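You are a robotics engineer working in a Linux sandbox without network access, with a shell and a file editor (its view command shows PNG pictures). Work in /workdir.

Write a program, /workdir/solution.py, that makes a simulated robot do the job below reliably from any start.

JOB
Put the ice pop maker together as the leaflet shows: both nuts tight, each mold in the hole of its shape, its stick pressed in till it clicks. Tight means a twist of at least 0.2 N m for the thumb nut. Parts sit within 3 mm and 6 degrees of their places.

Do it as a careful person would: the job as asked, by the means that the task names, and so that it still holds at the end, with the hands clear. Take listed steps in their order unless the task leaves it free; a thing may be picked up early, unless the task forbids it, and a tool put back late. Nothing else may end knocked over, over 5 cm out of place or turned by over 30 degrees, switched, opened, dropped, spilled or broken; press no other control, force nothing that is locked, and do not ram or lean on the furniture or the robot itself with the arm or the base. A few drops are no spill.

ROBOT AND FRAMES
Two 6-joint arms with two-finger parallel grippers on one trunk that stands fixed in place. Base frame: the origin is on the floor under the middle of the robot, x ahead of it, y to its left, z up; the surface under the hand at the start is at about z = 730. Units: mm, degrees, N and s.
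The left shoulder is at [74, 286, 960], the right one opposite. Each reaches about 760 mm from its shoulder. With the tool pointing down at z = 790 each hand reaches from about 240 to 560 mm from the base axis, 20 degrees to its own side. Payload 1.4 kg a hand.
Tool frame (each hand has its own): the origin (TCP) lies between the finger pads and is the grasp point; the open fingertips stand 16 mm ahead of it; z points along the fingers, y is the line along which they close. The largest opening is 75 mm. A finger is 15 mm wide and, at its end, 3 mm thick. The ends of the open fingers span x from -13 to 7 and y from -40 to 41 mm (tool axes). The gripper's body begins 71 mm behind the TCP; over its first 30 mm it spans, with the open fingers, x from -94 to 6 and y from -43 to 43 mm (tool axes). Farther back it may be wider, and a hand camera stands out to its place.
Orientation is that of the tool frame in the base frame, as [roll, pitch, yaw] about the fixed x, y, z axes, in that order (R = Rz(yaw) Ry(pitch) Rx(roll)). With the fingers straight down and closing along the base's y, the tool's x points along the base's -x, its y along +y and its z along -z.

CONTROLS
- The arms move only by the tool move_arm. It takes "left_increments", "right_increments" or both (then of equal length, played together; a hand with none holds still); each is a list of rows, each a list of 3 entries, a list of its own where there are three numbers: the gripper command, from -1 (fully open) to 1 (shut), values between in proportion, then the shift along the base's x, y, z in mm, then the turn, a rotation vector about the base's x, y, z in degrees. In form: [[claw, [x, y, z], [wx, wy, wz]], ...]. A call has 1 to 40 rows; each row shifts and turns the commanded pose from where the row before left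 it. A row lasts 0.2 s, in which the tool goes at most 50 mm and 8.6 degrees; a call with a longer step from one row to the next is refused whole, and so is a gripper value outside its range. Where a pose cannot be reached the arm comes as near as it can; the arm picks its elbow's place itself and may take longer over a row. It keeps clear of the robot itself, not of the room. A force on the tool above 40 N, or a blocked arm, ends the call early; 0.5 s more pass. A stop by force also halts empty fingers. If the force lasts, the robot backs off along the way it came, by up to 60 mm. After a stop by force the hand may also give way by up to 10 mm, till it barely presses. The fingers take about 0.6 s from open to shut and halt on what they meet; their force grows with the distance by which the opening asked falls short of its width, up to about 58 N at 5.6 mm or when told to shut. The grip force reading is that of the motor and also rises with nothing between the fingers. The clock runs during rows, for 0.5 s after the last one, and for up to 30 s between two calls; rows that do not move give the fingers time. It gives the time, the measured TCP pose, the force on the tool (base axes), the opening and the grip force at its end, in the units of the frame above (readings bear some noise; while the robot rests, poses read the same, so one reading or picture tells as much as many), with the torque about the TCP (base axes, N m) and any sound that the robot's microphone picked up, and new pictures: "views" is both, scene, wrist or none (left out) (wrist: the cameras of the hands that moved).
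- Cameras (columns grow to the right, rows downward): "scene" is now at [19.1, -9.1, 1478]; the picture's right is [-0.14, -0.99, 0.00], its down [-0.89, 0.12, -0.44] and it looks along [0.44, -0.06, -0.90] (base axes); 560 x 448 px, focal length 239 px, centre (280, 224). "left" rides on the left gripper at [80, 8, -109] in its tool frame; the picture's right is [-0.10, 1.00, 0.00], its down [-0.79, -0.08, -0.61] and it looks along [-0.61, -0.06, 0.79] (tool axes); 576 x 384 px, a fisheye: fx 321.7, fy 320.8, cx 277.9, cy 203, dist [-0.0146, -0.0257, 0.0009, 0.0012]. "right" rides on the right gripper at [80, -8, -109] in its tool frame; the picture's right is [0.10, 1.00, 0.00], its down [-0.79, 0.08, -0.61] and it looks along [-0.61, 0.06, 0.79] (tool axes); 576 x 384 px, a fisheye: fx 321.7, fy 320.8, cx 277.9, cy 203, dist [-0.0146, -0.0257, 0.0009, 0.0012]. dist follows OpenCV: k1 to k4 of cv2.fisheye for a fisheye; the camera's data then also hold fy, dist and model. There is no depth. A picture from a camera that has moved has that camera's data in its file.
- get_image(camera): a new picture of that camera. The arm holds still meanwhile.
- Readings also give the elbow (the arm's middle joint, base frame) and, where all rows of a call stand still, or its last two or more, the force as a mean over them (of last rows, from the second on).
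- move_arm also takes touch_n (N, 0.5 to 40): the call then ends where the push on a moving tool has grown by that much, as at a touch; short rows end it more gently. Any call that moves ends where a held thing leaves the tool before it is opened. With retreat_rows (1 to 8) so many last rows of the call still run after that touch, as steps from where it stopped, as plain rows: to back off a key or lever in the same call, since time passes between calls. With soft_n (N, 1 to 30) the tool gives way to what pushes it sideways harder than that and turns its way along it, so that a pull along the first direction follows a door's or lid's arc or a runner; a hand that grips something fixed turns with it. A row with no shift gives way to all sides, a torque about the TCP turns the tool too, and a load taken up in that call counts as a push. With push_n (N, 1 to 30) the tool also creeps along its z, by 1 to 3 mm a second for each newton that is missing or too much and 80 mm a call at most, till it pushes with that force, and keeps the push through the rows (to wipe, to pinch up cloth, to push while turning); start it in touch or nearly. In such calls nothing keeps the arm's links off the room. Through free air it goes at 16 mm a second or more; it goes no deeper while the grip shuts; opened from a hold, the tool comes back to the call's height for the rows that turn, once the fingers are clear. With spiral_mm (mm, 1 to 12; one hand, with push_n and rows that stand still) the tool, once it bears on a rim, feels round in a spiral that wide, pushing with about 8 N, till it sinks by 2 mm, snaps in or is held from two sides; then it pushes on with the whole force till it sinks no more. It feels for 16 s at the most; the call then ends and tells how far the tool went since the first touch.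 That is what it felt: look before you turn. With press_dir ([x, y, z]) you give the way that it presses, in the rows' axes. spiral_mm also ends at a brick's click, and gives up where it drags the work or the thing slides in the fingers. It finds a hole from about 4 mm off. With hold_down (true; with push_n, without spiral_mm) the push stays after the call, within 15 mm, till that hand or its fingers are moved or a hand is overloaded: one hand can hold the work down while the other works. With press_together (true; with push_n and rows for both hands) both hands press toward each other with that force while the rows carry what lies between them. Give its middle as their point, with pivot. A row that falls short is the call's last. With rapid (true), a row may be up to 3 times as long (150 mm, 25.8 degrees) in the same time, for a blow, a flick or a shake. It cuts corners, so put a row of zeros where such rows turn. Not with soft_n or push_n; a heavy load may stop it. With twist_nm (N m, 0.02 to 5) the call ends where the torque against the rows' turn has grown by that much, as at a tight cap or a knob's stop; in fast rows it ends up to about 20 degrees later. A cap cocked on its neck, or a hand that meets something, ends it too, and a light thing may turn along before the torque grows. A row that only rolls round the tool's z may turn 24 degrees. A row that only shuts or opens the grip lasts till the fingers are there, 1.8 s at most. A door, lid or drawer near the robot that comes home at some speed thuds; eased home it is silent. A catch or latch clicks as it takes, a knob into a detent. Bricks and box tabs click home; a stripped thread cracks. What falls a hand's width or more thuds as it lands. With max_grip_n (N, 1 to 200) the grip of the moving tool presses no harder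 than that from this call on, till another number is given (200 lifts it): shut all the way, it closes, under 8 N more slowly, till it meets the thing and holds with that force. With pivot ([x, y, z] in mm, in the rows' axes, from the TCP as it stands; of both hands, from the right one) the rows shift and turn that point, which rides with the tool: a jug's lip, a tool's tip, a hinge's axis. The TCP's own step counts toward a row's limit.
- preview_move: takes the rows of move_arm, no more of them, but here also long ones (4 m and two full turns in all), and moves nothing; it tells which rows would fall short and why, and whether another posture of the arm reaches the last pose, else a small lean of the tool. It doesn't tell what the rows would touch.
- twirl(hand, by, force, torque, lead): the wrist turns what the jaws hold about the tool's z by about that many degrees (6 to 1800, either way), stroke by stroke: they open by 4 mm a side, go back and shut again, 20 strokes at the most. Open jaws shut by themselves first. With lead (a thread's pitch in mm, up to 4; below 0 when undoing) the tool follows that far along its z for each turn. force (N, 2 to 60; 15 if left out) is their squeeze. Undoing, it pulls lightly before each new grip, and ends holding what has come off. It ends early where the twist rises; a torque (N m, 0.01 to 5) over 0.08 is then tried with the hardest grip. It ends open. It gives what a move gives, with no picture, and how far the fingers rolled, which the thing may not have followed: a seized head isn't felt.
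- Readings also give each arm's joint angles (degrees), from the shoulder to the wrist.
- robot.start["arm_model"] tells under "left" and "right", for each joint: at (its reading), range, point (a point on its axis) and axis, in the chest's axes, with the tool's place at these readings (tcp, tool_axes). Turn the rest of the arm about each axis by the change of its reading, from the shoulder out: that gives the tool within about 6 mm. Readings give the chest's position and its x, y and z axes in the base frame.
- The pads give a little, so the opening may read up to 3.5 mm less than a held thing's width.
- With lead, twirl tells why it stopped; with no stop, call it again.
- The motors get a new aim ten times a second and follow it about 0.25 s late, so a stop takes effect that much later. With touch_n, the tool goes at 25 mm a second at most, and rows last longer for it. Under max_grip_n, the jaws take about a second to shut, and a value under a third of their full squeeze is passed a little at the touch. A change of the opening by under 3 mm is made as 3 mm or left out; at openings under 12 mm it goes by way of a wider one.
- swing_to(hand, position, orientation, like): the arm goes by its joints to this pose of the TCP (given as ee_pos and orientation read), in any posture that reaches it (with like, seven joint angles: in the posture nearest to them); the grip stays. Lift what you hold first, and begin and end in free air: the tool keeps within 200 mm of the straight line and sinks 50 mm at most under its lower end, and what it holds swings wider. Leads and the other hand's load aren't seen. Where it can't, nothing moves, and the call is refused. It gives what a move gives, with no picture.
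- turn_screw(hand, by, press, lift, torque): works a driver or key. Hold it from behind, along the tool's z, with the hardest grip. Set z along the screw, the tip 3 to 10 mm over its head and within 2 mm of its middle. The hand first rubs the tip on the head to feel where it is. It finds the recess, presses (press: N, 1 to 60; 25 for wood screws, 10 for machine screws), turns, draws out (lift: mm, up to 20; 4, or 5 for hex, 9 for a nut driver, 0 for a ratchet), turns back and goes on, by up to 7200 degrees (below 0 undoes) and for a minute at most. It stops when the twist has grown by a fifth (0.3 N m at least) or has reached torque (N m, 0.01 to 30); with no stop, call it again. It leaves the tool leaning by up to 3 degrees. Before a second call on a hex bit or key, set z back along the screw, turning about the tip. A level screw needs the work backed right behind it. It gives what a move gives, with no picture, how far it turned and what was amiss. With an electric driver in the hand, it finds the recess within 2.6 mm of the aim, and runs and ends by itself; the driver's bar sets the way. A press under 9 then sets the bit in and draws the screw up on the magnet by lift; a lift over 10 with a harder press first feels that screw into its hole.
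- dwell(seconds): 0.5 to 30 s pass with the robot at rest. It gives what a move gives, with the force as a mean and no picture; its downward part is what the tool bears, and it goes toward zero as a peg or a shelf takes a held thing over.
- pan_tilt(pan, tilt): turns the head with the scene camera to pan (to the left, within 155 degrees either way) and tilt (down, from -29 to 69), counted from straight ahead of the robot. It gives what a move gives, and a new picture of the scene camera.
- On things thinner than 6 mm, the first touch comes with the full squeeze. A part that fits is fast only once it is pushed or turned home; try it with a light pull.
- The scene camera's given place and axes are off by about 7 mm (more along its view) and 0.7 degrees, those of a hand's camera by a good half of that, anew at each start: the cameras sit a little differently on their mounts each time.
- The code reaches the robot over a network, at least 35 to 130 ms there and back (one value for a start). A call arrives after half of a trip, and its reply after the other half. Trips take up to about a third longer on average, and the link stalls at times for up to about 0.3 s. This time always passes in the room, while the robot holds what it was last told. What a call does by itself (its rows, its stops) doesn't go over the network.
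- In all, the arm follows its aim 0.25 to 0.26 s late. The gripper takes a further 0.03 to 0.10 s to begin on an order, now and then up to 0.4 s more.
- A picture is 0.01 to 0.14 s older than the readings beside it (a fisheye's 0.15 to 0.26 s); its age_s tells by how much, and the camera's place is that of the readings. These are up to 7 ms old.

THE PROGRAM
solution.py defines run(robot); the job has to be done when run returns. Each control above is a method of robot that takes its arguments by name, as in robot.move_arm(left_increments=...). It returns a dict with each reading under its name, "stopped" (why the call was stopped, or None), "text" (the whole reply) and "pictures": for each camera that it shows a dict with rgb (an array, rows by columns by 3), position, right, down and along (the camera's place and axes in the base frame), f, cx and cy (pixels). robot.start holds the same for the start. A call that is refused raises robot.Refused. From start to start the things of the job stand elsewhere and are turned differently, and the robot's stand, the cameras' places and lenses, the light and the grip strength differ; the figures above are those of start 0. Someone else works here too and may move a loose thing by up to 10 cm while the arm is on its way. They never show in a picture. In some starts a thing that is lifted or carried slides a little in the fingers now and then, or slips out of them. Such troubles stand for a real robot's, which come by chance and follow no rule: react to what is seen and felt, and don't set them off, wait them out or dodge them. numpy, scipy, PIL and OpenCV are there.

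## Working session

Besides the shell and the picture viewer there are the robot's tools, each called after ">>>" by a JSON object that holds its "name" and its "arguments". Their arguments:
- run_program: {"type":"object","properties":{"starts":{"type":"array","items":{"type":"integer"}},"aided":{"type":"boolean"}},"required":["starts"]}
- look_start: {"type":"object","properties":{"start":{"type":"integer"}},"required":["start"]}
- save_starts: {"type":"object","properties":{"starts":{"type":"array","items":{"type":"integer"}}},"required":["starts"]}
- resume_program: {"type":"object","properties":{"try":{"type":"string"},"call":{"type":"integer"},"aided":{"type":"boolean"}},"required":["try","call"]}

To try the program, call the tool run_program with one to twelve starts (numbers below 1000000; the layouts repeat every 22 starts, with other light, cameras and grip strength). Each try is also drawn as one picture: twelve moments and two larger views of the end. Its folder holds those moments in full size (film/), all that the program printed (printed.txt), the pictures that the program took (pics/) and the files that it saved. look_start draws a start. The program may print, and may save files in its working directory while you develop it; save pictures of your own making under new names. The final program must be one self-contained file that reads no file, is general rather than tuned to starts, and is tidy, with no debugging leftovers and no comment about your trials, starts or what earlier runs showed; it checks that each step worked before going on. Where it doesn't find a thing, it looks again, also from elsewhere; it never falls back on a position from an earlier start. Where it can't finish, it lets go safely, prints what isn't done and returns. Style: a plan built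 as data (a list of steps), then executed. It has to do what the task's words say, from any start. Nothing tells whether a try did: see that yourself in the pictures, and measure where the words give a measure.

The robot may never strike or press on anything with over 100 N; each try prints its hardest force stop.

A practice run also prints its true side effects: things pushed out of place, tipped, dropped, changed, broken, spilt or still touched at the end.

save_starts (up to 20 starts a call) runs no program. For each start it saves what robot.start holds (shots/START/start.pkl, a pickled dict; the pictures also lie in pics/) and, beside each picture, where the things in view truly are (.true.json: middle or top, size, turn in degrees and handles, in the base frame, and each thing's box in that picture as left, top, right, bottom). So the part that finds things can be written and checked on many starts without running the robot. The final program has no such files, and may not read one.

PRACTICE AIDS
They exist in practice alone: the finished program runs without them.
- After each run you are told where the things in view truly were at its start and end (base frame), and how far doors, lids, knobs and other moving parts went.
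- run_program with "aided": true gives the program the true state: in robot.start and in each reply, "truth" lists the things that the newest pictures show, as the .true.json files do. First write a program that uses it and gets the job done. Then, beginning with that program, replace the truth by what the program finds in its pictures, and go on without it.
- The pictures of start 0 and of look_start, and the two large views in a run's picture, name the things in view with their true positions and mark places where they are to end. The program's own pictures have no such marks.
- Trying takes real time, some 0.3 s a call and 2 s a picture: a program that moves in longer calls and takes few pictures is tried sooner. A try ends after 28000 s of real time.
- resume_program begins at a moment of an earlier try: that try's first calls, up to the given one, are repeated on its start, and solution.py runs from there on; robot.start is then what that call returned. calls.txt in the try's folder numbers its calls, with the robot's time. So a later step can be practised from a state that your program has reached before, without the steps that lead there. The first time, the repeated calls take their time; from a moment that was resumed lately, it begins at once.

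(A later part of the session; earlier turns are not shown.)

```bash
cd /workdir; cat src/m_fitting.py src/k_seats.py src/i_grasps.py
```

```text
# ------------------------------------------------------------------ fitting the parts

SEATED, SETTLING = np.array([0.6, 0.6, 0.4, 0.6, 0.6, 1.5]), np.array([1.5, 1.5, 2.5, 1.5, 1.5, 1.5])
NUT_OPENING, TIGHT = 40.0, 0.33


class Fitter(Handler):
    """Puts parts into their seats, screws them on and presses them home."""

    def feel_for(self, body, height):
        """Circles ever wider with a held thing that bears on a rim, until its middle sinks below a height."""
        hand = body.arm.hand
        aim, circle = self.aims[hand], rot(Z, range(0, 360, 30)) @ X
        for radius in (4, 5.5, 7, 8.5, 10):
            self.steer(hand, [shifted(aim, radius * way) for way in circle], 8, 8, 0)
            if body.centre[2] < height:
                break
        self.steer(hand, [aim], 8, 8)

    def insert(self, body, seat, T):
        """Lowers a held part into its seat, past each rim on the way, and keeps hold of it."""
        hand = body.arm.hand

        def over(height):
            return shifted(seat.parent.T @ T, height * Z)

        def level(height):
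            return apply(over(height), body.shape.centre)[2]

        self.travel(hand, over(seat.gates[0][0] + 14) @ invert(body.grip))
        for gate, play in seat.gates:
            past, deep = gate - min(gate / 2, 7), gate - min(gate + 1, 12)
            for attempt in range(6):
                if attempt or body.centre[2] > level(gate + 20):
                    self.line_up(body, over(gate + 9), 2)
                self.check_hold(body)
                astray = CHANCE.normal(size=3) * (1, 1, 0) * 0.4 * attempt
                self.line_up(body, shifted(over(gate + 3), astray), play, seat.gates[0][0] - gate)
                ease = self.strain(hand) + 4
                self.sink(body, shifted(over(deep), astray), ease)
                if body.centre[2] > level(past):
                    self.feel_for(body, level(gate - 3))
                    self.sink(body, shifted(body.T, (level(deep) - body.centre[2]) * Z), ease)
                if body.centre[2] < level(past):
                    break
                self.world.jolt(body.arm)
                self.world.loosen([seat.parent], SEATED)
                self.world.loosen([body], 2 * SLIP, body.arm.T[:3, :3], apply(body.arm.T, PAD))
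                self.lower(hand, -10)
            else:
                raise Failure(f"the {body.kind} does not go in")
        if seat.force:
            self.line_up(body, over(WAIST + 4), 2)
            return self.wedge(body, seat, over)
        if gate > 25:
            self.line_up(body, over(6), 2, tries=1)
        self.sink(body, shifted(body.T, (level(-4) - body.centre[2]) * Z), ease)
        if body.centre[2] > level(4) and family(body.kind) != "stick":
            self.feel_for(body, level(3))

    def inward(self, stick):
        """The way to push on a stick: down, and a little toward the plate's middle lest the assembly tip."""
        plate = self.world.one("plate")
        return unit(-0.18 * plate.T[:3, 1] * np.sign(apply(invert(plate.T), stick.centre)[1]) - Z)

    def drive(self, body, hand, way, depth, forces):
        """Pushes the tool down by a depth, harder while it is held up, unless a thing clicks; gives the last force."""
        arm, start, touch = self.arms[hand], self.aims[hand], self.arms[hand].reading[:3, 3]
        gone, stage = 0.0, 0
        for _ in range(50):
            force = forces[stage]
            aim = links(hand, straining(hand, shifted(start, -(gone + 4) * Z), force * way))[0]
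            through, way_gone = self.steer(hand, [aim], 7, 2, 2), touch - arm.reading[:3, 3]
            stage = max(stage + int(way_gone[2] < gone + 2.5) - int(way_gone[2] > gone + 6), 0)
            gone = way_gone[2]
            if body.clicked or not through or gone > depth or stage == len(forces) or norm(way_gone[:2]) > 12:
                break
        self.steer(hand, [shifted(start, -gone * Z)], 20, 5)
        self.world.jolt(arm)
        self.world.shake()
        return force

    def wedge(self, stick, seat, over):
        """Pushes a held stick into a mold that grips its blade, with a look before and another on the way."""
        hand = stick.arm.hand
        for goal in (11, -8):
            self.look(hand)
            height = misfit(stick, seat)[1]
            if not stick.clicked:
                self.line_up(stick, over(min(height, WAIST)), 1.0, CAP, 3)
                self.drive(stick, hand, self.inward(stick), height - goal, np.arange(0, seat.force + 1, 2))

    def set_in(self, body, seat, T):
        """Puts a held part into its seat, lets go of it and makes sure that it sits there."""
        world, hand = self.world, body.arm.hand
        self.insert(body, seat, T)
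        self.lower(hand, 0)
        self.let_go(hand)
        world.loosen([body], SETTLING)
        world.shake(0.5)
        self.look(hand)
        margin = 2 if seat.parent.kind == "rack" else 1
        if not sits(body, seat, margin):
            world.loosen([body], 2 * SETTLING)
            self.scan(hand, apply(body.T, body.shape.skin(120)[0]), 2, near=170, flattest=75)
        self.expect_no_surprise()
        if not sits(body, seat, margin):
            raise Failure(f"the {body.kind} does not sit in its place")
        if family(body.kind) != "stick":
            T = seat.parent.T @ T
            world.tie(body, T, seat.parent, SEATED, T[:3, :3], T[:3, 3])

    def lay_aside(self, body):
        """Frees the hand that holds a thing; a stick goes into the rack if it can."""
        for seat in rack_seats(self.world) if family(body.kind) == "stick" and not body.doubted else ():
            leg = Planner(self.world, body).leg(seat)
            if leg and leg.to == "seat":
                return self.set_in(body, seat, leg.T)
        return super().lay_aside(body)

    def twist_nut(self, hand, stand, degrees, press=0.0, **options):
        """Turns the tool clockwise about a stud, pressing down by so much for all but the last of the way."""
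        T, turns = self.arms[hand].T, np.linspace(0, degrees, 1 + math.ceil(degrees / 8))[1:]
        about = stand.T @ turned(np.zeros(3), -turns) @ invert(stand.T)
        sunk = press * (turns < degrees - 20)
        return self.follow(hand, shifted(about @ T, -sunk[:, None] * Z), 8.5, **options)

    def start_nut(self, nut, seat):
        """Sets a held nut on its stud and gives it the first turn."""
        hand, stand = nut.arm.hand, seat.parent
        poses = sweep(self.world, hand, stand)
        self.insert(nut, seat, turned(NUT_STARTS * Z, azimuth((invert(stand.T) @ poses[1] @ nut.grip)[:3, 0])))
        self.twist_nut(hand, stand, 4 * len(poses) - 12, twist_nm=0.2)
        self.lower(hand, 0)
        self.world.jolt(nut.arm)
        self.world.pass_to(nut, None)
        self.world.put(nut, stand.T @ pose(at=NUT_STARTS * Z), SEATED)

    def regrip_nut(self, hand, poses, index, force):
        """Opens the fingers round a nut, rolls them to one of the poses of the sweep and shuts them again."""
        arm = self.arms[hand]
        self.open_to(hand, NUT_OPENING)
        now = (poses[:, :3, 0] @ arm.T[:3, 0]).argmax()
        way = np.linspace(now, index, 1 + math.ceil(abs(now - index) / 4)).round().astype(int)
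        self.follow(hand, poses[way], 20, rapid=True)
        self.settle(hand, poses[index], 1.5, 1.5, 2)
        self.open_to(hand, 0, max_grip_n=force)
        if not 21 < arm.opening < 30:
            raise Failure("the nut is not between the fingers")

    def tighten(self, hand, stand, poses):
        """Turns a nut on in small steps with a hard grip; tells whether the twist has risen far enough."""
        self.regrip_nut(hand, poses, max(len(poses) // 2 - 10, 0), 200)
        torques = [0.0]
        while len(torques) < 24 and min(torques[-2:]) < TIGHT and torques[-1] < TIGHT + 0.09:
            self.twist_nut(hand, stand, 3)
            torques.append(self.reply[hand + "_torque"][2])
        self.relax(hand)
        return np.sort(torques)[-3:].mean() > TIGHT - 0.05

    def screw_down(self, nut, seat, hand):
        """Turns a nut that sits on its stud, stroke by stroke, until it is tight."""
        world, arm, stand = self.world, self.arms[hand], seat.parent
        poses = sweep(world, hand, stand)
        if norm(arm.T[:3, 3] - poses[0, :3, 3]) > 10:
            self.reach(nut, hand, invert(nut.T) @ poses[0], NUT_OPENING)
        for _ in range(10 + 900 // len(poses)):
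            self.regrip_nut(hand, poses, 0, 15)
            if self.twist_nut(hand, stand, 4 * len(poses) - 8, 3, twist_nm=0.15):
                continue
            self.open_to(hand, NUT_OPENING)
            world.shake()
            world.put(nut, stand.T @ pose(at=(NUT_ENDS + 1.5) * Z), np.array([1, 1, 2.5, 1, 1, 1]))
            self.look(hand)
            poses = sweep(world, hand, stand)
            if apply(invert(stand.T), nut.T[:3, 3])[2] < NUT_ENDS + 3 and self.tighten(hand, stand, poses):
                self.let_go(hand)
                world.shake(2)
                self.look(hand)
                return
        raise Failure("the nut does not come tight")

    def pressing(self, body, sites, force):
        """The best hand, pose in a thing's frame and opening with which the fingertips bear on one of some sites."""
        options, tips = [], block((-4.5, 5.8), (0,), FINGERTIP[2:])
        for (point, axis, opening, cost), side, lean in itertools.product(sites, (1, -1), range(-40, 41, 5)):
            along_fingers = rot(axis, lean) @ -Z
            R = np.c_[np.cross(side * axis, along_fingers), side * axis, along_fingers]
            lowest = min(tips @ R.T, key=lambda tip: tip[2]) if lean else R @ FINGERTIP
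            options.append((pose(R, point - lowest), opening, cost + (lean / 40) ** 2))
        every = Grasps(*map(np.array, zip(*options)))
        poses, best = body.T @ every.poses, (np.inf,)
        for hand in HANDS:
            space = Space(self.world, hand, [body], alone=True)
            costs = hardship(space, [backed(poses, distance) for distance in (0, 25, STAND_OFF)], every.widths)
            costs += every.costs + yielding(hand, poses, force) + self.whim * CHANCE.random(len(costs))
            if costs.min() < best[0]:
                best = costs.min(), hand, every.poses[costs.argmin()], every.widths[costs.argmin()]
        if len(best) == 1:
            raise Failure(f"no hand can press on the {body.kind}")
        return best[1:]

    def press(self, body, sites, way, height, forces):
        """Pushes with the fingertips on a thing that has so far still to go; gives the last force."""
        hand, local, opening = self.pressing(body, sites, forces[-1] * way)
        world, arm = self.world, self.arms[hand]
        self.reach(body, hand, shifted(local, 4 * Z), opening)
        self.lower(hand, 4)
        force = self.drive(body, hand, way, height + 14, forces)
        body.T = shifted(body.T, -np.clip((body.T @ local - arm.T)[2, 3], 0, height) * Z)
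        self.slide(hand, backed(arm.T, STAND_OFF), pace=8)
        world.shake(1.5)
        world.loosen([body], np.array([0.5, 0.5, 2, 1, 1, 1]))
        self.look(hand)
        return force

    def press_home(self, stick, seat):
        """Pushes on a stick's cap at both sides of the handle until it clicks."""
        sites, height = [((CAP + 4) * Z, X, 27, 0), ((CAP + 4) * Z, Y, 17, 1)], max(misfit(stick, seat)[1], 0)
        forces = (6, 12, 17, 21, 25, 29, 33, 37) if height < 8 else (*range(0, 20, 2), 22, 26, 30, 34)
        force = self.press(stick, sites, self.inward(stick), height, forces)
        if not stick.clicked and (misfit(stick, seat)[1] > 0.8 or force < 29):
            raise Failure(f"the {stick.kind} does not click")

    def straighten(self):
        """Presses the plate level again, if the stands have rocked in their sockets and stuck there."""
        base, plate = self.world.one("base"), built_in(self.world, "plate", "top")
        for ends in ((1, -1), (1,), (-1,), ()):
            rise = plate.T[:3, 1] @ base.T[:3, 2]
            if abs(rise) < 2.2 * RAD:
                return
            sites = [(np.array([end * 112, 25 * np.sign(rise), PLATE_TOP]), axis, 3, 0)
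                     for end in ends for axis in rot(Z, range(0, 180, 30)) @ X]
            if sites:
                self.press(plate, sites, -Z, 0, (8, 16, 22))
        raise Failure("the plate does not lie level")
# ------------------------------------------------------------------ where the parts belong

NUT_STARTS, NUT_ENDS, NUT_PINCH = STUD_TOP - 6.5, STAND_TOP + PLATE_TOP, 90.0
WAIST = 42.0  # A flat mold grips the blade of a stick that has less than so far still to go.
TOWARD = {"left": Y, "right": -Y, "far": X, "near": -X}


def turned(at, turns):
    return pose(rot(Z, turns), at)


def farthest(body, points, where):
    """Of some points in a thing's frame, the one that lies most to a side of the table."""
    return max(points, key=lambda point: apply(body.T, point) @ TOWARD[where])


def built_in(world, kind, where):
    for body in world.all(kind):
        if body.home == where:
            return body
    raise Failure(f"the {where} {kind} is not in its place")


def sweep(world, hand, stand):
    """The tool's poses, 4 degrees apart, through which a hand can turn a nut clockwise on a stand."""
    poses = stand.T @ turned((0, 0, NUT_PINCH), -np.arange(0, 720, 4)) @ pose(DOWN, -DOWN @ PAD)
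    space = Space(world, hand, alone=True)
    free = (space.arm.solve(poses)[1] > 6) & (space.arm.solve(shifted(poses, 30 * Z))[1] > 2)
    free &= space.room(poses, 40.0) > 3
    runs = [list(run) for is_free, run in itertools.groupby(range(len(poses)), free.__getitem__) if is_free]
    return poses[max(runs, key=len, default=[])]


def seat_of(world, kind, where):
    form, base = kind.split()[0], world.one("base")
    if kind == "stand":
        at = farthest(base, [(end * STUD_X, 0, SOCKET_FLOOR) for end in (1, -1)], where)
        return Seat(base, turned(at, (0, 180)), [(SOCKET_TOP - SOCKET_FLOOR, 0.7)], 50)
    if kind == "plate":
        return Seat(base, turned((0, 0, SOCKET_FLOOR + STAND_TOP), (0, 180)), [(STUD_TOP - STAND_TOP, 0.7)], 50)
    if kind == "nut":
        stand = built_in(world, "stand", where)
        spans = {hand: len(sweep(world, hand, stand)) for hand in HANDS}
        hands = [hand for hand in HANDS if spans[hand] >= np.clip(max(spans.values()), 15, 35)]
        return Seat(stand, turned(NUT_STARTS * Z, range(0, 360, 30)), [(STUD_TOP - NUT_STARTS, 0.7)], 6, hands)
    plate = built_in(world, "plate", "top")
    if family(kind) == "mold":
        at = farthest(plate, [at for hole, at in HOLES if hole == form], where) + (PLATE_TOP - COLLAR) * Z
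        turns = range(0, 360, {"round": 30, "square": 90, "flat": 180}[form])
        return Seat(plate, turned(at, turns), [(COLLAR, 1.5), (14, 1.0)], 62)
    mold = built_in(world, form + " mold", where)
    lengthwise = azimuth(mold.T[:3, :3].T @ plate.T[:3, 0])
    turn_by = lengthwise if form == "round" else 90 * round(lengthwise / 90)
    poses = turned((MOLD_TOP - CAP) * Z, (turn_by, turn_by + 180))
    if form == "flat":
        return Seat(mold, poses, [(CAP, 1.5)], 50, force=26)
    return Seat(mold, poses, [(CAP, 1.5), (CAP - PLUG + 1, 0.9)], 80)


def rack_seats(world):
    """The holes of the rack in which no stick stands, the nearest first."""
    rack = world.one("rack")
    caps = [apply(stick.T, PLUG * Z) for stick in world.all("stick")]
    return [Seat(rack, turned(at - PLUG * Z, range(0, 360, 30)), [(PLUG, 1.0)], 95)
            for at in RACK_HOLES if all(norm(cap - apply(rack.T, at)) > 25 for cap in caps)]


def misfit(body, seat):
    """How far a part's middle lies beside and over its place in a seat, and how much it leans there."""
    T = invert(seat.parent.T) @ body.T
    off = apply(T, body.shape.centre) - apply(seat.poses[0], body.shape.centre)
    return norm(off[:2]), off[2], angle(T[:3, 2], Z)


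def sits(body, seat, margin=1.0):
    beside, over, lean = misfit(body, seat)
    lowest = NUT_ENDS - NUT_STARTS if body.kind == "nut" else 0
    highest = WAIST if seat.force else 2 if family(body.kind) == "stick" else 0
    return beside < 6 * margin and lowest - 3 * margin < over < highest + 2.5 * margin and lean < 6 * margin
# ------------------------------------------------------------------ grasps, and the choice among them

AJAR, STAND_OFF = 9.0, 55.0
BRUSHING = -1.2  # The least room with which things get past each other, for the arms are soft.
STIFFNESS = np.array([1.4, 1.4, 1.4, 0.175, 0.175, 0.175])  # Of the joints, in N m a degree.


def grasp_sites(kind):
    """Where a thing can be pinched: the point, the line of closing, the width there, and a cost."""
    form = kind.split()[0]
    around = [rot(Z, a) @ X for a in range(0, 180, 30)]
    if form in FORMS:
        length, width = FORMS[form][1:3]
        sides = [(axis, length) for axis in around] if form == "round" else [(X, length), (Y, width)]
    if kind == "base":
        return [((end * STUD_X, y, 32), X, 21, abs(y) / 40) for end in (1, -1) for y in (-20, 0, 20)]
    if kind == "stand":
        return [((0, y, z), X, 12, abs(y) / 30 + (56 - z) / 60) for y in (-17, 0, 17) for z in (56, 36, 12)] + [
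            ((0, 0, z), Y, 56, 0.8 + (58 - z) / 60) for z in (58, 35, 12)]
    if kind == "plate":
        return [((0, 0, z), axis, width, cost + (z - 14) / 4) for z in (14, 16)
                for axis, width, cost in ((Y, 12, 0), (X, 48, 1))]
    if kind == "nut":
        return [((0, 0, z), axis, 25, cost) for z, cost in ((11, 0), (14, 0.6), (7, 1.2)) for axis in around] + [
            ((0, 0, NUT_TOP / 2), Z, NUT_TOP, 1.5)]
    if family(kind) == "mold":
        return [((0, 0, z), axis, size - 9.2 * max(1 - z / COLLAR, 0), cost) for axis, size in sides
                for z, cost in ((87, 0), (89.5, 0.25), (55, 0.6), (25, 0.8))]
    return ([((0, 0, z), Y, 11, cost) for z, cost in ((82, 0), (91, 0.2), (100, 0.6))] + [((0, 0, 98), X, 21, 1.2)]
            + [((0, 0, z), axis, width, cost + (40 - z) / 40) for z in (2, 10, 24, 40)
               for axis, width, cost in ((Y, 3, 0.4), (X, 10, 0.6))]
            + [((0, 0, CAP + 2), axis, size + 4, 1.0) for axis, size in sides[::3 if form == "round" else 1]])


def backed(poses, distance):
    """Tool poses drawn back along the fingers."""
    return poses @ pose(at=-distance * Z)


class Grasps:
    """Poses of the tool in a thing's frame, with the width between the fingers and a cost for each."""

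    def __init__(self, poses, widths, costs):
        self.poses, self.widths, self.costs = poses, np.asarray(widths, float), np.asarray(costs, float)

    def __getitem__(self, which):
        return Grasps(self.poses[which], self.widths[which], self.costs[which])


@functools.lru_cache(maxsize=None)
def grasps_of(kind):
    poses, widths, costs = [], [], []
    for point, axis, width, cost in grasp_sites(kind):
        for side, lean in itertools.product((1, -1), range(0, 360, 15)):
            along = rot(axis, lean) @ (X if axis[2] else -Z)
            R = np.c_[np.cross(side * axis, along), side * axis, along]
            poses.append(pose(R, point - R @ PAD))
            widths.append(width)
            costs.append(cost)
    every, thing = Grasps(np.array(poses), widths, costs), [(SHAPES[kind], np.eye(4))]
    every = every[hand_room(every.poses, every.widths + 4, thing) > 0.9]
    for distance in (8, 18, 30, 45):
        every = every[hand_room(backed(every.poses, distance), every.widths + AJAR + 5, thing) > 1.5]
    for astray in (2.5, 4.5):
        rooms = [hand_room(every.poses @ pose(at=astray * way), every.widths + 4, thing)
                 for way in rot(Y, (-90, -45, 0, 45, 90)) @ Z]
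        every.costs += 0.6 * (np.min(rooms, 0) < 0.5)
    return every


def sharing(kind, T, width):
    """The room that each grasp of a thing has beside a hand that holds it with its tool at T."""
    every = grasps_of(kind)
    holder = [(shape, T @ local) for shape, local, _ in hand_pieces(width + AJAR)]
    room = hand_room(every.poses, every.widths + AJAR, holder)
    for distance in (20, STAND_OFF):
        i = np.flatnonzero(room > 2)
        if len(i):
            leaving = [(shape, backed(T, distance) @ local) for shape, local, _ in hand_pieces(width + AJAR)]
            room[i] = np.min([room[i], hand_room(backed(every.poses[i], distance), every.widths[i] + AJAR, holder),
                              hand_room(every.poses[i], every.widths[i], leaving)], 0)
    return room


def hardship(space, stages, openings):
    """The cost of each of some ways of the tool, given as its poses at each stage; infinite if it is barred."""
    slack = np.min([space.arm.solve(poses)[1] for poses in stages], 0)
    room = np.where(slack > 4, ROOMY, BRUSHING)
    for poses in stages:
        i = np.flatnonzero(room > BRUSHING)
        if len(i):
            room[i] = np.minimum(room[i], space.room(poses[i], openings[i]))
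    costs = 2 * ramp(slack, 18, 4) ** 2 + 0.3 * ramp(slack, 45, 10) + 4 * ramp(room, 6, 1) ** 2
    return np.where(room > BRUSHING, costs + 6 * ramp(room, 1, BRUSHING), np.inf)


def straining(hand, aims, force):
    """The joint angles to aim at for the fingertips, blocked at some poses, to push with a force."""
    q = joints(hand, aims)[0]
    T, points, axes = links(hand, q)
    return q + np.cross(axes, apply(T, FINGERTIP)[..., None, :] - points) @ force / 1000 / STIFFNESS


def yielding(hand, poses, force):
    """The cost of pushing with a force at each of some poses, by how far the joints give; infinite if too far."""
    strained = straining(hand, poses, force)
    return np.where(joints(hand, links(hand, strained)[0])[1] > 3, norm(strained - joints(hand, poses)[0]) / 15, np.inf)


def best_of(costs, poses, count):
    """The cheapest few of some grasps that are not much alike."""
    costs, chosen = costs.copy(), []
    while len(chosen) < count and np.isfinite(costs.min()):
        chosen.append(costs.argmin())
        costs[norm((poses - poses[chosen[-1]])[:, :3].reshape(-1, 12) / np.tile((1, 1, 1, 50), 3)) < 0.6] += 0.7
        costs[chosen[-1]] = np.inf
    return chosen
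```

```bash
cd /workdir; cat dev/t77.py; echo ----; cat dev/t76.py; echo ----; cat dev/x23.py; echo ---; cat dev/xall.py; echo ---; cat dev/hooks.py; echo ---; cat dev/build.py
```

```text
from draw import *
from vw import _hold
job=load('/workdir/runs/030_start16/w/job808.pkl');w=job.world;b=[s for s in w.all('square stick') if not s.home][0];r=w.one('rack')
p=Planner(w,b);ex=list(itertools.islice(p.exits(),10))
for c,way in ex[:10:2]: print(round(c,1),np.array(way)[::2].astype(int).tolist(),p.free(shifted(b.T,np.array(way)))[::2].round())
for k in range(3):
    t=time.time();hs=Planner(w,b).first_holds(ex);print([_hold(b,h)[34:] for h in sorted(hs,key=lambda h:h.cost)[:3]],round(time.time()-t))
n=Planner(w,b).nudge();print(n and (n.cost,_hold(b,n.hold)))
----
from draw import *
w=load('/workdir/runs/030_start16/w/817.pkl');a=w.arms['right'];b=a.load
w0=load('/workdir/runs/030_start16/w/810.pkl');b0=[s for s in w0.all('square stick') if not s.home][0]
ims=[]
for th in ([(w.one('rack').shape,w.one('rack').T),(b.shape,b.T)]+hand_things(a.T,a.opening),[(w0.one('rack').shape,w0.one('rack').T),(b0.shape,b0.T)]):
    for way in (-X-.15*Z+.05*Y,Y-.2*Z,-Z): ims.append(render(th,way,b.centre-15*X,220,size=400))
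save(ims,3)
----
@guarded
def run(robot):
    carry_on(resumed(robot,'021_start0',617))
---
@guarded
def run(robot):
    carry_on(Job(_Robot(robot)))
---
# ---- development hooks (not part of the final program)
import pickle as _pickle, time as _time, io as _io, os as _os, traceback as _tb
np.set_printoptions(precision=2,suppress=True,linewidth=170)
_NAMED={**{'S:'+k:v for k,v in SHAPES.items()}}
class _P(_pickle.Pickler):
    def persistent_id(s,o):
        if isinstance(o,type) and globals().get(o.__name__) is o and o.__module__==World.__module__: return 'C:'+o.__name__
        if isinstance(o,Shape): return [k for k,v in _NAMED.items() if v is o][0]
        if isinstance(o,_Robot): return 'R'
    def reducer_override(s,o):
        t=type(o)
        if globals().get(t.__name__) is t and t.__module__==World.__module__ and not isinstance(o,(Shape,tuple)):
            return object.__new__,(t,),o.__dict__
        return NotImplemented
class _U(_pickle.Unpickler):
    def persistent_load(s,k): return None if k=='R' else globals()[k[2:]] if k[0]=='C' else _NAMED[k]
def _dump(o,f):
    d=o.__dict__.get('done') if isinstance(o,Job) else None
    if d: o.done=[PLAN.index(x) for x in d]
    _P(open(f,'wb')).dump(o)
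    if d: o.done=d
def _load(f):
    o=_U(open(f,'rb')).load()
    if isinstance(o,Job): o.done=[PLAN[i] for i in o.done]
    for w in (o,getattr(o,'world',0),o[0] if isinstance(o,tuple) else 0):
        for b in getattr(w,'bodies',()): b.__dict__.setdefault('clicked',False)
    return o
class _Robot:
    def __init__(s,r,n=0):
        s.r=r;s.start=r.start;s.Refused=r.Refused;s.n=n;s.f=open('log.pkl','wb');s.put('start',{},r.start);s.t=0
    def put(s,name,k,o):
        o=dict(o);o['pictures']={c:dict(p,rgb=cv2.imencode('.png',p['rgb'])[1]) for c,p in (o.get('pictures') or {}).items()}
        _pickle.dump((s.n,name,k,o),s.f);s.f.flush()
    def __getattr__(s,name):
        def f(**k):
            o=getattr(s.r,name)(**k);s.n+=1;s.put(name,k,o);s.t=o.get('time',s.t)
            if o.get('stopped'): print(f'  [{s.n}] stopped:',o['stopped'])
            if o.get('heard'): print(f'  [{s.n}] heard:',o['heard'],[o.get(h+'_wrist_force') for h in HANDS if h+'_increments' in k])
            for key in o:
                if 'out of reach' in key: print(f'  [{s.n}]',key,o[key])
            return o
        return f
def brief(b): return f'{b.kind} {b.centre.round(1)} z{b.T[:3,2].round(2)} x{b.T[:3,0].round(2)} sup {b.support:.2f}/{b.evidence:.0f}'
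def overlay(w,c,sc=1.5,crop=None):
    im=cv2.resize(c.rgb[...,::-1].clip(0,255).astype(np.uint8),None,fx=sc,fy=sc,interpolation=cv2.INTER_CUBIC)
    for b in w.bodies:
        e=Edges(c,b.shape,b.T,[(o.shape,o.T) for o in w.bodies if o is not b])
        for u,k in zip((c.pixels(apply(b.T,b.shape.points[e.index]))+.5)*sc-.5,e.by_colour): cv2.circle(im,tuple((u*16).astype(int).tolist()),14,(255,0,255) if k else (0,0,0),-1,cv2.LINE_AA,4)
    if crop is not None: im=im[int(crop[1]*sc):int(crop[3]*sc),int(crop[0]*sc):int(crop[2]*sc)]
    return im[::-1,::-1].copy() if c.name!='scene' else im
_look=Rig.look
def _look2(self,hand):
    _os.makedirs('w',exist_ok=True)
    pic=self.snap(hand);_dump((self.world,{}),f'w/{self.robot.n}_before.pkl')
    self.snap=lambda h:pic
    try: r=_look(self,hand)
    finally: del self.snap
    _dump(self.world,f'w/{self.robot.n}.pkl')
    low=[f'{b.kind} {b.support:.2f}/{b.evidence:.0f}{"?" if b.doubted else ""}' for b in self.world.bodies if b.doubted or b.support<.35 and b.evidence>(25 if b.kind in PARTS else 150)]
    if low: print(f'  [{self.robot.n}] low',low)
    return r
Rig.look=_look2
def _tilt(T): return round(math.degrees(math.acos(np.clip(-T[2,2],-1,1))))
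def _trace(cls,name,before=None,after=None):
    f=getattr(cls,name)
    def g(s,*a,**k):
        if before: print(f'  [{s.robot.n}] {name}',before(s,*a,**k))
        r=f(s,*a,**k)
        if after: print(f'  [{s.robot.n}] {name} ->',after(s,r,*a,**k))
        return r
    setattr(cls,name,g)
def _hold(b,h): return f'{b.kind} at {b.centre.round()} {h.hand} w{h.width:.0f} z{apply(h.T,PAD)[2]:.0f} t{_tilt(b.T@h.T)} c{h.cost:.1f}{" askew" if h.askew else ""} exit {h.exit and np.round(h.exit[-1])}'
_trace(Job,'pinch',lambda s,b,h:_hold(b,h),lambda s,r,b,h:f'opening {s.arms[h.hand].opening}')
_trace(Job,'take',None,lambda s,r,b,h:f'sup {b.support:.2f}/{b.evidence:.0f} off plan {np.concatenate(gap(invert(h.T),b.grip)).round(1)}')
_trace(Job,'hand_over',lambda s,b,l:apply(l.T,b.shape.centre).round(),lambda s,r,b,l:f'sup {b.support:.2f}/{b.evidence:.0f} off plan {np.concatenate(gap(invert(l.next.T),b.grip)).round(1)}')
_trace(Job,'put_down',lambda s,b,T:f'{b.kind} {T[:3,3].round()} {T[:3,2].round(1)}',lambda s,r,b,T:brief(b))
_trace(Job,'insert',lambda s,b,seat,T:f't{_tilt(seat.parent.T@T@invert(b.grip))}',lambda s,r,b,seat,T:np.round(misfit(b,seat),1))
_trace(Job,'set_in',None,lambda s,r,b,seat,T:f'{np.round(misfit(b,seat),1)} sup {b.support:.2f}/{b.evidence:.0f}')
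_trace(Job,'feel_for',None,lambda s,r,b,z:f'{b.centre[2]-z:.1f} {s.reply[b.arm.hand+"_wrist_force"]}')
_trace(Job,'drive',None,lambda s,r,b,h,w,d,f:f'{b.kind} depth {d:.0f} force {r} clicked {b.clicked}')
_trace(Job,'nudge',lambda s,b,h:_hold(b,h))
_trace(Job,'lay_aside',lambda s,b:brief(b))
_trace(Job,'find_again',lambda s,b:brief(b))
_trace(Job,'adopt',None,lambda s,r,*a:brief(r)+(f' bore {r.bore:.1f}' if r.kind=='nut' else ''))
_trace(Job,'drag',lambda s,b,k,by:by,lambda s,r,b,*a:brief(b))
_trace(Job,'pressing',None,lambda s,r,b,si,f:f'{r[0]} t{_tilt(b.T@r[1])} w{r[2]}')
_trace(Job,'press_home',None,lambda s,r,b,seat:f'{np.round(misfit(b,seat),1)}')
_trace(Job,'tighten',lambda s,h,st,p:f'sweep {len(p)}',lambda s,r,*a:r)
_attempt=Job.attempt
def _attempt2(s,step,count):
    checkpoint(s,f'{describe(step)} #{count}');r=_attempt(s,step,count)
    if not r: s.fails=s.__dict__.get('fails',0)+1
    if s.__dict__.get('fails',0)>MAXFAILS: raise RuntimeError('too many failures')
    return r
Job.attempt=_attempt2
MAXFAILS=14
def carry_on(job,stop=99):
    left=job.execute([s for s in PLAN if s.stage<=stop])
    if left: job.finish()
    checkpoint(job,'end');say('left',[describe(s) for s in left][:3],'fails',job.__dict__.get('fails',0),'t',job.robot.t)
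def checkpoint(job,tag=''):
    _os.makedirs('w',exist_ok=True);_dump(job,f'w/job{job.robot.n}.pkl');print(f'== [{job.robot.n}] t={job.robot.t} cpu={_time.process_time():.0f} {tag}')
def resumed(robot,folder,n):
    job=_load(f'/workdir/runs/{folder}/w/job{n}.pkl');job.robot=_Robot(robot,n);return job
def rep(job,h,tag=''):
    o=job.reply;a=job.arms[h];s,r=gap(a.reading,job.aims[h])
    print(f'[{job.robot.n}]',tag,h,'T',a.T[:3,3],'lag',s,r,'F',o[h+'_wrist_force'],o[h+'_torque'],'w',o[h+'_gripper_width'],o[h+'_grip_force'])
import sys as _sys
def quiet():
    _sys.stdout=open('out.txt','w',buffering=1)
def say(*a): print(*a);print(*a,file=_sys.__stdout__ if False else _OUT)
_OUT=_sys.stdout
def guarded(f):
    def run(robot):
        global _OUT
        _OUT=_sys.stdout;quiet()
        try: f(robot)
        except Exception: print(_tb.format_exc());say(_tb.format_exc()[-200:])
        finally: _sys.stdout=_OUT
    return run
def _loud(name):
    f=getattr(Job,name)
    def g(s,*a,**k):
        try: return f(s,*a,**k)
        except Failure: raise
        except Exception: print(_tb.format_exc());raise
    setattr(Job,name,g)
for _n in 'survey draw_near stand_up place screw plug inspect withdraw lay_aside review'.split(): _loud(_n)
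_wo=Planner.way_out
def _wo2(s):
    r=_wo(s);print('  [0] way_out',r and (len(r),np.round(r[-1])));return r
Planner.way_out=_wo2
---
import glob,sys
src='\n\n'.join(open(f).read() for f in sorted(glob.glob('/workdir/src/*.py')))
if len(sys.argv)>1: src+='\n\n'+open('/workdir/dev/hooks.py').read()+'\n\n'+open(sys.argv[1]).read()
open('/workdir/solution.py','w').write(src)
```

```bash
cd /workdir; cat src/f_space.py src/g_rig.py src/h_survey.py
```

```text
# ------------------------------------------------------------------ room to move

ROOMY = 30.0


def distances(shape, points, within):
    """The least distance from a shape for each row of points."""
    return shape.distance(points.reshape(-1, 3), within).reshape(len(points), -1).min(1)


def separation(a, b, relative):
    """The distance of shape a, at each of its poses in b's frame, from shape b; ROOMY at most."""
    return np.minimum(distances(b, apply(relative, a.probes), ROOMY),
                      distances(a, apply(invert(relative), b.probes), ROOMY))


def hand_pieces(opening):
    """The pieces of a hand: shape, pose in the tool's frame, and the extra room that each is given."""
    fingers = [(FINGERS[side], pose(at=np.multiply.outer(opening, Y) * side / 2), 0) for side in (1, -1)]
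    return fingers + [(PALM, np.eye(4), 3), (CAMERA, np.eye(4), 3)]


def hand_room(poses, openings, things):
    """The room between a hand at each of some poses and some shapes, each with its pose."""
    return np.min([separation(piece, shape, invert(T) @ poses @ local) - extra
                   for piece, local, extra in hand_pieces(openings) for shape, T in things], 0)


class Space:
    """What stands in the way of one arm. The other arm counts unless it is to make way."""

    def __init__(self, world, hand, without=(), alone=False):
        self.arm, self.balls, self.floor = world.arms[hand], np.zeros((0, 3)), world.floor
        self.things = [(MAST, np.eye(4))] + [
            (body.shape, body.T) for body in world.bodies
            if body not in without and body.arm is not self.arm and not (alone and body.arm)]
        if not alone:
            other = world.arms[OTHER[hand]]
            self.add_arm(other, other.T, other.opening)

    def add_arm(self, arm, T, opening):
        self.things += [(shape, T @ local) for shape, local, _ in hand_pieces(opening)]
        self.balls = arm.balls(arm.solve(T)[0])
        return self

    def near(self, centres, radius):
        """The things that balls of that radius may come near, each with the indices of those balls."""
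        for shape, T in self.things:
            local = (centres - T[:3, 3]) @ T[:3, :3]
            which = np.flatnonzero(norm(local - local.clip(shape.low, shape.high)) < radius + ROOMY)
            if len(which):
                yield shape, T, which, local[which]

    def piece_room(self, piece, poses):
        """The room that a shape has at each of some poses."""
        room = np.minimum((poses[:, 2, :3] @ piece.probes.T).min(1) + poses[:, 2, 3] - self.floor, ROOMY)
        for shape, T, which, _ in self.near(apply(poses, piece.centre), piece.radius):
            room[which] = np.minimum(room[which], separation(piece, shape, invert(T) @ poses[which]))
        return room

    def room(self, poses, opening=None, load=None):
        """The room that the arm has with its tool at each of some poses. load is a shape and its grip."""
        arm, poses = self.arm, np.asarray(poses)
        pieces = hand_pieces(arm.opening if opening is None else opening) + ([(*load, 0)] if load else [])
        q = arm.solve(poses)[0]
        balls, close = arm.balls(q), np.flatnonzero(poses[:, 0, 3] < 330)
        others = np.concatenate([balls[:, :UPPER_BALLS], np.tile(self.balls, (len(poses), 1, 1))], 1)
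        room = np.full(len(poses), ROOMY)
        for piece, local, extra in pieces:
            own = poses @ local
            to_arms = distances(piece, apply(invert(own), others), ARM_BALL + ROOMY) - ARM_BALL
            room = np.minimum(room, np.minimum(self.piece_room(piece, own) - extra, to_arms))
            if len(close):  # The arm's controller keeps clear of the platform by the readings, not by the truth.
                own = (links(arm.hand, q)[0] @ local)[close]
                room[close] = np.minimum(room[close], separation(piece, SHAPES["platform"], own) - 2 - extra)
        moving = balls[:, 4:]
        centres, ball_room = moving.reshape(-1, 3), moving[..., 2].ravel() - self.floor
        for shape, _, which, local in self.near(centres, ARM_BALL):
            ball_room[which] = np.minimum(ball_room[which], shape.distance(local, ARM_BALL + ROOMY))
        if len(self.balls):
            ball_room = np.minimum(ball_room, cdist(centres, self.balls).min(1) - ARM_BALL)
        return np.minimum(room, ball_room.reshape(len(poses), -1).min(1) - ARM_BALL)

    def way(self, corners, load, wanted):
        """Whether the arm is free on straight lines between joint angles; near the ends it needs less room."""
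        q = np.vstack([corners[:1]] + [np.linspace(a, b, 2 + int(strides(self.arm.hand, a, b) * 2.5))[1:]
                                       for a, b in zip(corners, corners[1:])])
        poses = self.arm.nearly(q)
        room = self.room(poses, load=load)
        gone = np.r_[0, np.cumsum(norm(np.diff(poses[:, :3, 3], axis=0)))]
        needed = np.minimum(np.minimum(room[0] - 1.5 + 0.1 * gone, room[-1] - 1.5 + 0.1 * (gone[-1] - gone)), wanted)
        return (room >= needed).all()

    def route(self, T, wanted=20):
        """Joint angles through which the tool gets to T without touching anything, or None."""
        arm = self.arm
        load = arm.load and (arm.load.shape, arm.load.grip)
        goal = arm.solve(T)[0]
        if self.way(np.array([arm.q, goal]), load, wanted):
            return [arm.q, goal]
        count, routes = 200, []
        ends = np.array([arm.T, T])
        rise = CHANCE.uniform(0, 1, (count, 1)) * np.maximum(1030 - ends[:, 2, 3], 90)
        back = CHANCE.uniform(0, 1, (count, 2, 1)) ** 2 * 120 * ends[:, :3, 2]
        aside = CHANCE.normal(size=(count, 2, 3)) * CHANCE.choice((0, 0, 45), (count, 2, 1)) * (1, 1, 0)
        vias, slack = arm.solve(pose(ends[:, :3, :3], ends[:, :3, 3] + rise[..., None] * Z - back + aside))
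        for k, (first, second) in enumerate(vias):
            if slack[k].min() > 0:
                routes.append([arm.q, first, second, goal])
            middle = (arm.q + goal) / 2 + CHANCE.normal(size=6) * (25, 25, 25, 30, 25, 15) * CHANCE.uniform(0.2, 1.2)
            if arm.solve(arm.nearly(middle))[1] > 3 and (abs(arm.solve(arm.nearly(middle))[0] - middle) < 1).all():
                routes += [[arm.q, middle, goal]] + [[arm.q, first, middle, second, goal]] * int(slack[k].min() > 0)
        routes.sort(key=lambda route: sum(strides(arm.hand, a, b) for a, b in zip(route, route[1:])))
        inner = np.vstack([route[1:-1] for route in routes])
        rooms = np.split(self.room(arm.nearly(inner), load=load), np.cumsum([len(route) - 2 for route in routes]))
        for route, room in zip(routes, rooms):
            if room.min() >= wanted and self.way(np.array(route), load, wanted):
                return route
        return self.route(T, wanted / 2) if wanted > 6 else None


def strides(hand, a, b):
    """How many rows of a call the way between two sets of joint angles takes at an easy pace."""
    poses = links(hand, np.linspace(a, b, 5))[0]
    cosines = ((poses[1:, :3, :3] * poses[:-1, :3, :3]).sum((1, 2)) - 1) / 2
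    return max(norm(np.diff(poses[:, :3, 3], axis=0)).max() / 9, np.arccos(cosines.clip(-1, 1)).max() / RAD / 1.8)
# ------------------------------------------------------------------ moving and looking

LENS = np.array([80.0, 0, -109])
SIGHT = rot(Y, -20) @ Z
PARKED = np.array([-58.0, -8, 92, 82, 90, 0])
SLIP = np.array([0.8, 0.2, 0.8, 0.6, 2.0, 0.6])
# By so many degrees a joint comes to rest short of its aim, while so much of its former lag is lost.
FRICTION, FADING = np.array([0.17, 0.35, 0.27, 0.24, 0.2, 0.16]), np.array([0.4, 0.5, 0.55, 0.2, 0.1, 0.1])
PAD, FINGERTIP = np.array([-1.0, 0, 9]), np.array([0.6, 0, 15.5])


class Failure(Exception):
    """Something did not work out; the step that it belongs to is begun again."""


def in_sight(world, T, points, without=()):
    """Which points the camera of a hand at pose T would show."""
    x, y, z = (apply(invert(T), points) - LENS).T
    seen = (z > 0) & (-x > 0.1 * z) & (-x < 0.62 * z) & (abs(y) < 0.8 * z)
    eye = apply(T, LENS)
    for body in world.bodies:
        i = np.flatnonzero(seen & (body not in without))
        seen[i] = depth_of(body.shape, body.T, eye, unit(points[i] - eye)) > norm(points[i] - eye) - 3
    return seen


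class Rig:
    """The robot, with the estimate that its readings and pictures feed."""

    def __init__(self, robot):
        self.robot, self.reply = robot, robot.start
        self.world = World(robot.start)
        self.arms = self.world.arms
        self.aims = {hand: arm.reading for hand, arm in self.arms.items()}
        self.openings = {hand: FULL_OPEN for hand in HANDS}
        self.looks = {hand: 0 for hand in HANDS}

    def call(self, name, **options):
        try:
            self.reply = getattr(self.robot, name)(**options)
        except self.robot.Refused as refusal:
            raise Failure(f"a call was refused: {refusal}") from None
        self.world.read(self.reply)
        if any(sound in str(self.reply.get("heard")) for sound in ("snap", "click")):
            for stick, arm in itertools.product(self.world.all("stick"), self.arms.values()):
                stick.clicked |= norm(apply(stick.T, 80 * Z) - arm.T[:3, 3]) < 35
        return self.reply

    def check_loads(self):
        """Fails if the fingers that held a thing have shut on nothing."""
        for arm in self.arms.values():
            body = arm.load
            if body and arm.opening < min(arm.span / 2, 4):
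                self.world.put(body, shifted(body.T, (TABLE + 20 - body.centre[2]) * Z), np.ones(6))
                body.doubted = True
                raise Failure(f"the {body.kind} has slipped out of the {arm.hand} hand")

    def row(self, hand, A, B):
        shift, rotation = gap(A, B)
        return [float(np.clip(1 - 2 * self.openings[hand] / FULL_OPEN, -1, 1)), shift.tolist(), rotation.tolist()]

    def play(self, hand, aims, **options):
        """Aims a hand's motors at some poses in turn; tells whether they went through all of them."""
        for first in range(0, len(aims), 40):
            part = aims[first:first + 40]
            rows = [self.row(hand, A, B) for A, B in zip([self.aims[hand]] + part, part)]
            reply = self.call("move_arm", **{hand + "_increments": rows}, **options)
            through = not reply["stopped"] and not any("out of reach" in key for key in reply)
            self.aims[hand] = part[-1] if through else self.arms[hand].reading
            self.check_loads()
            if not through:
                return False
        return True

    def aim_for(self, hand, T):
        """Where to aim the motors for the tool to go from where it is to the true pose T."""
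        arm = self.arms[hand]
        goal, lag = joints(hand, arm.reading_for(T))[0], joints(hand, self.aims[hand])[0] - arm.q
        moving = 1 - np.exp(-abs(goal - arm.q) / 0.3)
        return links(hand, goal + lag + moving * (FRICTION * np.sign(goal - arm.q) - FADING * lag))[0]

    def strain(self, hand):
        """How far below the tool its motors are aimed."""
        return self.arms[hand].reading[2, 3] - self.aims[hand][2, 3]

    def steer(self, hand, corners, mm, degrees, rest=1, **options):
        """Aims the motors along straight lines through some poses, by so much a row at most."""
        corners = [self.aims[hand], *corners]
        aims = [T for A, B in zip(corners, corners[1:]) for T in between(A, B, mm, degrees)]
        return self.play(hand, aims + aims[-1:] * rest, **options)

    def follow(self, hand, poses, degrees, **options):
        """Moves the tool through true poses that lie close together."""
        return self.steer(hand, [self.aim_for(hand, T) for T in poses], 20, degrees, **options)

    def slide(self, hand, T, pace=12, rest=1):
        """Moves the tool straight to T, by at most pace mm a row."""
        return self.steer(hand, [self.aim_for(hand, T)], pace, min(pace / 2, 6), rest)

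    def settle(self, hand, T, mm=0.5, degrees=0.4, tries=4):
        """Takes out what the soft joints have left of the way to T."""
        for _ in range(tries):
            shift, rotation = gap(self.arms[hand].T, T)
            if norm(shift) < mm and norm(rotation) < degrees:
                break
            self.slide(hand, T)

    def relax(self, hand):
        """Aims the motors at where the tool is, so that it presses on nothing."""
        self.steer(hand, [self.arms[hand].reading], 12, 6, 0)

    def travel(self, hand, T, alone=True):
        """Takes the tool to T by a free way, as a rule after the other arm has made room."""
        arm = self.arms[hand]
        if alone:
            self.park(OTHER[hand])
        route = Space(self.world, hand).route(T) if arm.solve(T)[1] > 0 else None
        if route is None:
            raise Failure(f"the {hand} hand finds no free way")
        route[0], route[-1] = (joints(hand, each)[0] for each in (self.aims[hand], arm.reading_for(T)))
        aims = []
        for a, b in zip(route, route[1:]):
            count = strides(hand, a, b) + 2
            times = np.linspace(0, 1, 200)
            speeds = np.cumsum(np.minimum(np.minimum(times, 1 - times) * count / 2, 1) + 0.01)
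            shares = np.interp(np.linspace(0, 1, math.ceil(count) + 1), times, speeds - speeds[0])[1:]
            aims += list(links(hand, a + (b - a) * (shares / shares[-1])[:, None])[0])
        if not self.steer(hand, aims, 49, 8.5, 0):
            raise Failure(f"the {hand} arm was stopped on its way: {self.reply['stopped']}")

    def park(self, hand):
        arm = self.arms[hand]
        if abs(arm.q - PARKED).max() > 5:
            self.travel(hand, arm.nearly(PARKED), alone=False)

    def open_to(self, hand, opening, **options):
        self.openings[hand] = min(opening, FULL_OPEN)
        self.play(hand, [self.aims[hand]] * 2, **options)

    def snap(self, hand):
        """A picture of a hand's camera, once the arm is at rest."""
        self.play(hand, [self.aims[hand]], views="wrist")
        return self.world.picture(hand, self.reply["pictures"][hand])

    def look(self, hand):
        """Takes a picture and refines the estimate by it."""
        world, arm, pictures = self.world, self.arms[hand], [self.snap(hand)]
        self.looks[hand] += 1
        if arm.load:
            world.loosen([arm.load], SLIP, arm.T[:3, :3], apply(arm.T, PAD))
        world.fit(pictures, with_fingers=self.looks[hand] < 5)
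        if arm.load and arm.load.support < 0.5:
            world.loosen([arm.load], 5 * SLIP, arm.T[:3, :3], apply(arm.T, PAD))
            world.fit(pictures, [arm.load])
        world.watch(pictures)
        return pictures

    def overview(self):
        """A picture of the head camera with both arms out of its way."""
        for hand in HANDS:
            self.park(hand)
        return self.world.picture("scene", self.call("pan_tilt", pan=0, tilt=60)["pictures"]["scene"])

    def viewpoints(self, hand, targets, near, flattest, count=140):
        """Free poses, at random, from which a hand's camera looks at one of the targets."""
        arm, tries = self.arms[hand], 40 * count
        R = rot(Z, CHANCE.uniform(0, 360, tries)) @ rot(Y, CHANCE.uniform(0, 90, tries))
        R = R @ rot(Z, CHANCE.uniform(0, 360, tries)) @ DOWN
        sight, targets = R @ SIGHT, targets[CHANCE.integers(len(targets), size=tries)]
        poses = pose(R, targets - sight * CHANCE.uniform(near, 380, (tries, 1)) - R @ LENS)
        slope = np.arccos(-sight[:, 2]) / RAD
        poses = poses[(arm.solve(poses)[1] > 6) & (slope < flattest)][:3 * count]
        if len(poses):
            load = arm.load and (arm.load.shape, arm.load.grip)
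            poses = poses[Space(self.world, hand).room(poses, load=load) > 24]
        return poses[:count]

    def scan(self, hand, points, most, earlier=(), near=220, flattest=60):
        """Takes pictures until each of the points was seen from several sides, or so many are taken."""
        arm, pictures = self.arms[hand], []
        self.park(OTHER[hand])
        poses = self.viewpoints(hand, points, near, flattest)
        if not len(poses):
            return pictures
        to_eyes = apply(poses, LENS)[:, None] - points
        worth = np.array([in_sight(self.world, T, points) for T in poses]) * np.minimum(290 / norm(to_eyes), 1) ** 2

        def discount(T):
            to_eye = apply(T, LENS) - points
            apart = np.arccos((unit(to_eyes) * unit(to_eye)).sum(-1).clip(-1, 1)) / RAD
            worth[:] *= 1 - in_sight(self.world, T, points) * (norm(to_eye) < 420) * (1 - 0.5 * ramp(apart, 10, 45))

        for picture in earlier:
            if picture.name in HANDS:
                discount(picture.tool)
        while len(pictures) < most and worth.sum(1).max() > 0.02 * len(points):
            best = (worth.sum(1) / (1 + 0.002 * abs(arm.solve(poses)[0] - arm.q).max(1))).argmax()
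            self.travel(hand, poses[best])
            pictures += self.look(hand)
            discount(poses[best])
        return pictures
# ------------------------------------------------------------------ the survey of the table

STANDING = np.array([6, 6, 0.3, 0.05, 0.05, 2])
COUNTS = {"plate": 1, **{kind: 2 for kind in sorted(PARTS, key=lambda kind: family(kind) != "mold")}}


def lattice(low, high, height, step=25):
    return block(np.arange(low[0], high[0], step), np.arange(low[1], high[1], step), (height,))


class Surveyor(Rig):
    """Finds the things on the table, and finds them again."""

    @contextlib.contextmanager
    def aloft(self, height):
        """Keeps the arms so far over the table, clear of things that are not yet found."""
        self.world.floor = TABLE + height
        try:
            yield
        finally:
            self.world.floor = TABLE

    def find_furniture(self):
        world, picture = self.world, self.overview()
        for body in [body for body in world.bodies if body.kind != "platform"]:
            world.remove(body)
        finder = Finder(world, [picture])

        def find(kind, around, reach, turns=12):
            T, _, share = finder.level(kind, around, reach, turns)
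            if share < 0.4:
                raise Failure(f"the {kind} is not seen")
            finder.paint(world.add(kind, T, STANDING * (1, 1, 10 if kind == "plate" else 1, 1, 1, 1)))
            return T[:3, 3]

        base = find("base", pose(rot(Z, 90), (450, 0, TABLE)), (220, 300))
        rack = find("rack", pose(at=base + (-50, -300, 0)), 130)
        board = find("board", pose(at=base + (-50, 300, 0)), 130)
        find("plate", pose(at=board + 20 * Z), 130)
        find("leaflet", pose(at=(rack + board) / 2 + 190 * X), 40, 5)
        world.fit([picture], world.bodies)
        world.table = np.array([rack[:2] - (190, 240), board[:2] + (200, 240)])
        return picture

    def free_of_things(self, points):
        for body in self.world.bodies:
            points = points[body.shape.distance(apply(invert(body.T), points), 5) > 4]
        return points

    def box(self, centre=np.zeros(3), reach=1000):
        """The corners of the room over the table within reach of a point."""
        low, high = self.world.table
        return (np.r_[np.maximum(centre[:2] - reach, low - 40), TABLE],
                np.r_[np.minimum(centre[:2] + reach, high + 40), TABLE + 170])

    def survey(self, *_):
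        world = self.world
        for hand in HANDS:
            self.open_to(hand, FULL_OPEN)
        pictures = [self.find_furniture()]
        rack, board = world.one("rack").T, world.one("board").T
        left = lattice(board[:2, 3] - (150, 170), board[:2, 3] + (140, 30), TABLE + 60)
        right = self.free_of_things(lattice(rack[:2, 3] - (205, 140), rack[:2, 3] + (140, 190), TABLE + 25))
        roof = apply(rack, np.repeat(RACK_HOLES, 4, 0) + 20 * Z)
        with self.aloft(125):
            pictures += self.scan("left", left, 4)
            pictures += self.scan("right", np.vstack([right, roof]), 6)
        self.collect(pictures, *self.box())
        unsure = [body for body in world.all("stick") if body.evidence < 200]
        if self.missing() or unsure:
            hidden = sum(in_sight(world, each.tool, right) for each in pictures[1:]) < 2
            pictures += self.scan("right", right[hidden | (CHANCE.random(len(right)) < 0.2)], 4, pictures, 170, 78)
            for body in unsure:
                world.remove(body)
            self.collect(pictures, *self.box())
        self.review()

    def missing(self):
        return [kind for kind, count in COUNTS.items() if len(self.world.all(kind)) < count]

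    def adopt(self, kind, T, pictures):
        body = self.world.add(kind, T, np.array([2, 2, 2, 2, 2, 4.0]))
        self.world.fit(pictures, [body], current=False)
        if kind == "nut":
            self.world.refit(pictures, body)
            self.world.turn_up(pictures, body)
        return body

    def collect(self, pictures, low, high, former=()):
        """Adds the missing parts that the pictures show within a box, or where such a part was before."""
        world = self.world
        for picture in pictures:
            world.aim(picture)
        finder = Finder(world, pictures)
        holders = [world.one("rack").T @ pose(rot(Z, 90), (x, -80, BOARD_TOP)) for x in (0, 95)]
        for kind in self.missing():
            likely = [body.T for body in former if body.kind == kind] + holders * (kind == "stand")
            while kind in self.missing():
                finder.tune(kind)
                found = [finder.judge(kind, T) for T in likely]
                if kind != "stand" or not any(merit for _, merit in found):
                    found.append(finder.loose(kind, low, high))
                T, merit = max(found, key=lambda each: each[1])
                if not merit:
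                    break
                finder.paint(self.adopt(kind, T, pictures))

    def comb(self, centre, reach, most, height):
        """Pictures of a stretch of the table from several sides."""
        points = self.free_of_things(lattice(*self.box(centre, reach), TABLE + 30, min(reach / 6, 40)))
        pictures = []
        with self.aloft(height):
            for hand in HANDS:
                own = points[SIDE[hand] * points[:, 1] < 60]
                if len(own) > 0.3 * len(points):
                    pictures += self.scan(hand, own, most, flattest=60 if height > 100 else 78)
        return pictures

    def find_again(self, body):
        """Looks for a thing around the place where it was, ever more widely."""
        world = self.world
        riders = world.built() if body.kind == "base" else []
        if body.home or riders:
            world.shake(6)
        pictures = [self.overview()] + self.comb(body.centre, 120, 3, 125)
        world.fit(pictures, [body], current=False)
        if body.support > 0.55 and body.evidence > 40:
            body.doubted = False
        elif body.kind in COUNTS:
            world.remove(body)
            self.collect(pictures, *self.box(body.centre, 260), [body])
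        else:
            T, _, share = Finder(world, pictures, [body]).level(body.kind, body.T, 130, 40)
            if share < 0.4:
                raise Failure(f"the {body.kind} is not seen")
            for other in riders:
                other.T = T @ invert(body.T) @ other.T
            body.T, body.doubted = T, False
            world.loosen([body] + riders, STANDING)
            world.fit(pictures, [body] + riders, current=False)

    def review(self):
        """Finds again whatever is in doubt, and searches the whole table for what is missing."""
        for _ in range(8):
            doubted = [body for body in self.world.bodies if body.doubted and not body.arm]
            if doubted:
                self.find_again(max(doubted, key=lambda body: body.shape.radius))
        pictures = []
        for height in (125, 50):
            if self.missing():
                pictures += [self.overview()] + self.comb(np.zeros(3), 1000, 5, height)
                self.collect(pictures, *self.box())

    def expect_no_surprise(self):
        for body in self.world.bodies:
            if body.doubted:
                raise Failure(f"the {body.kind} is not where it was")
```

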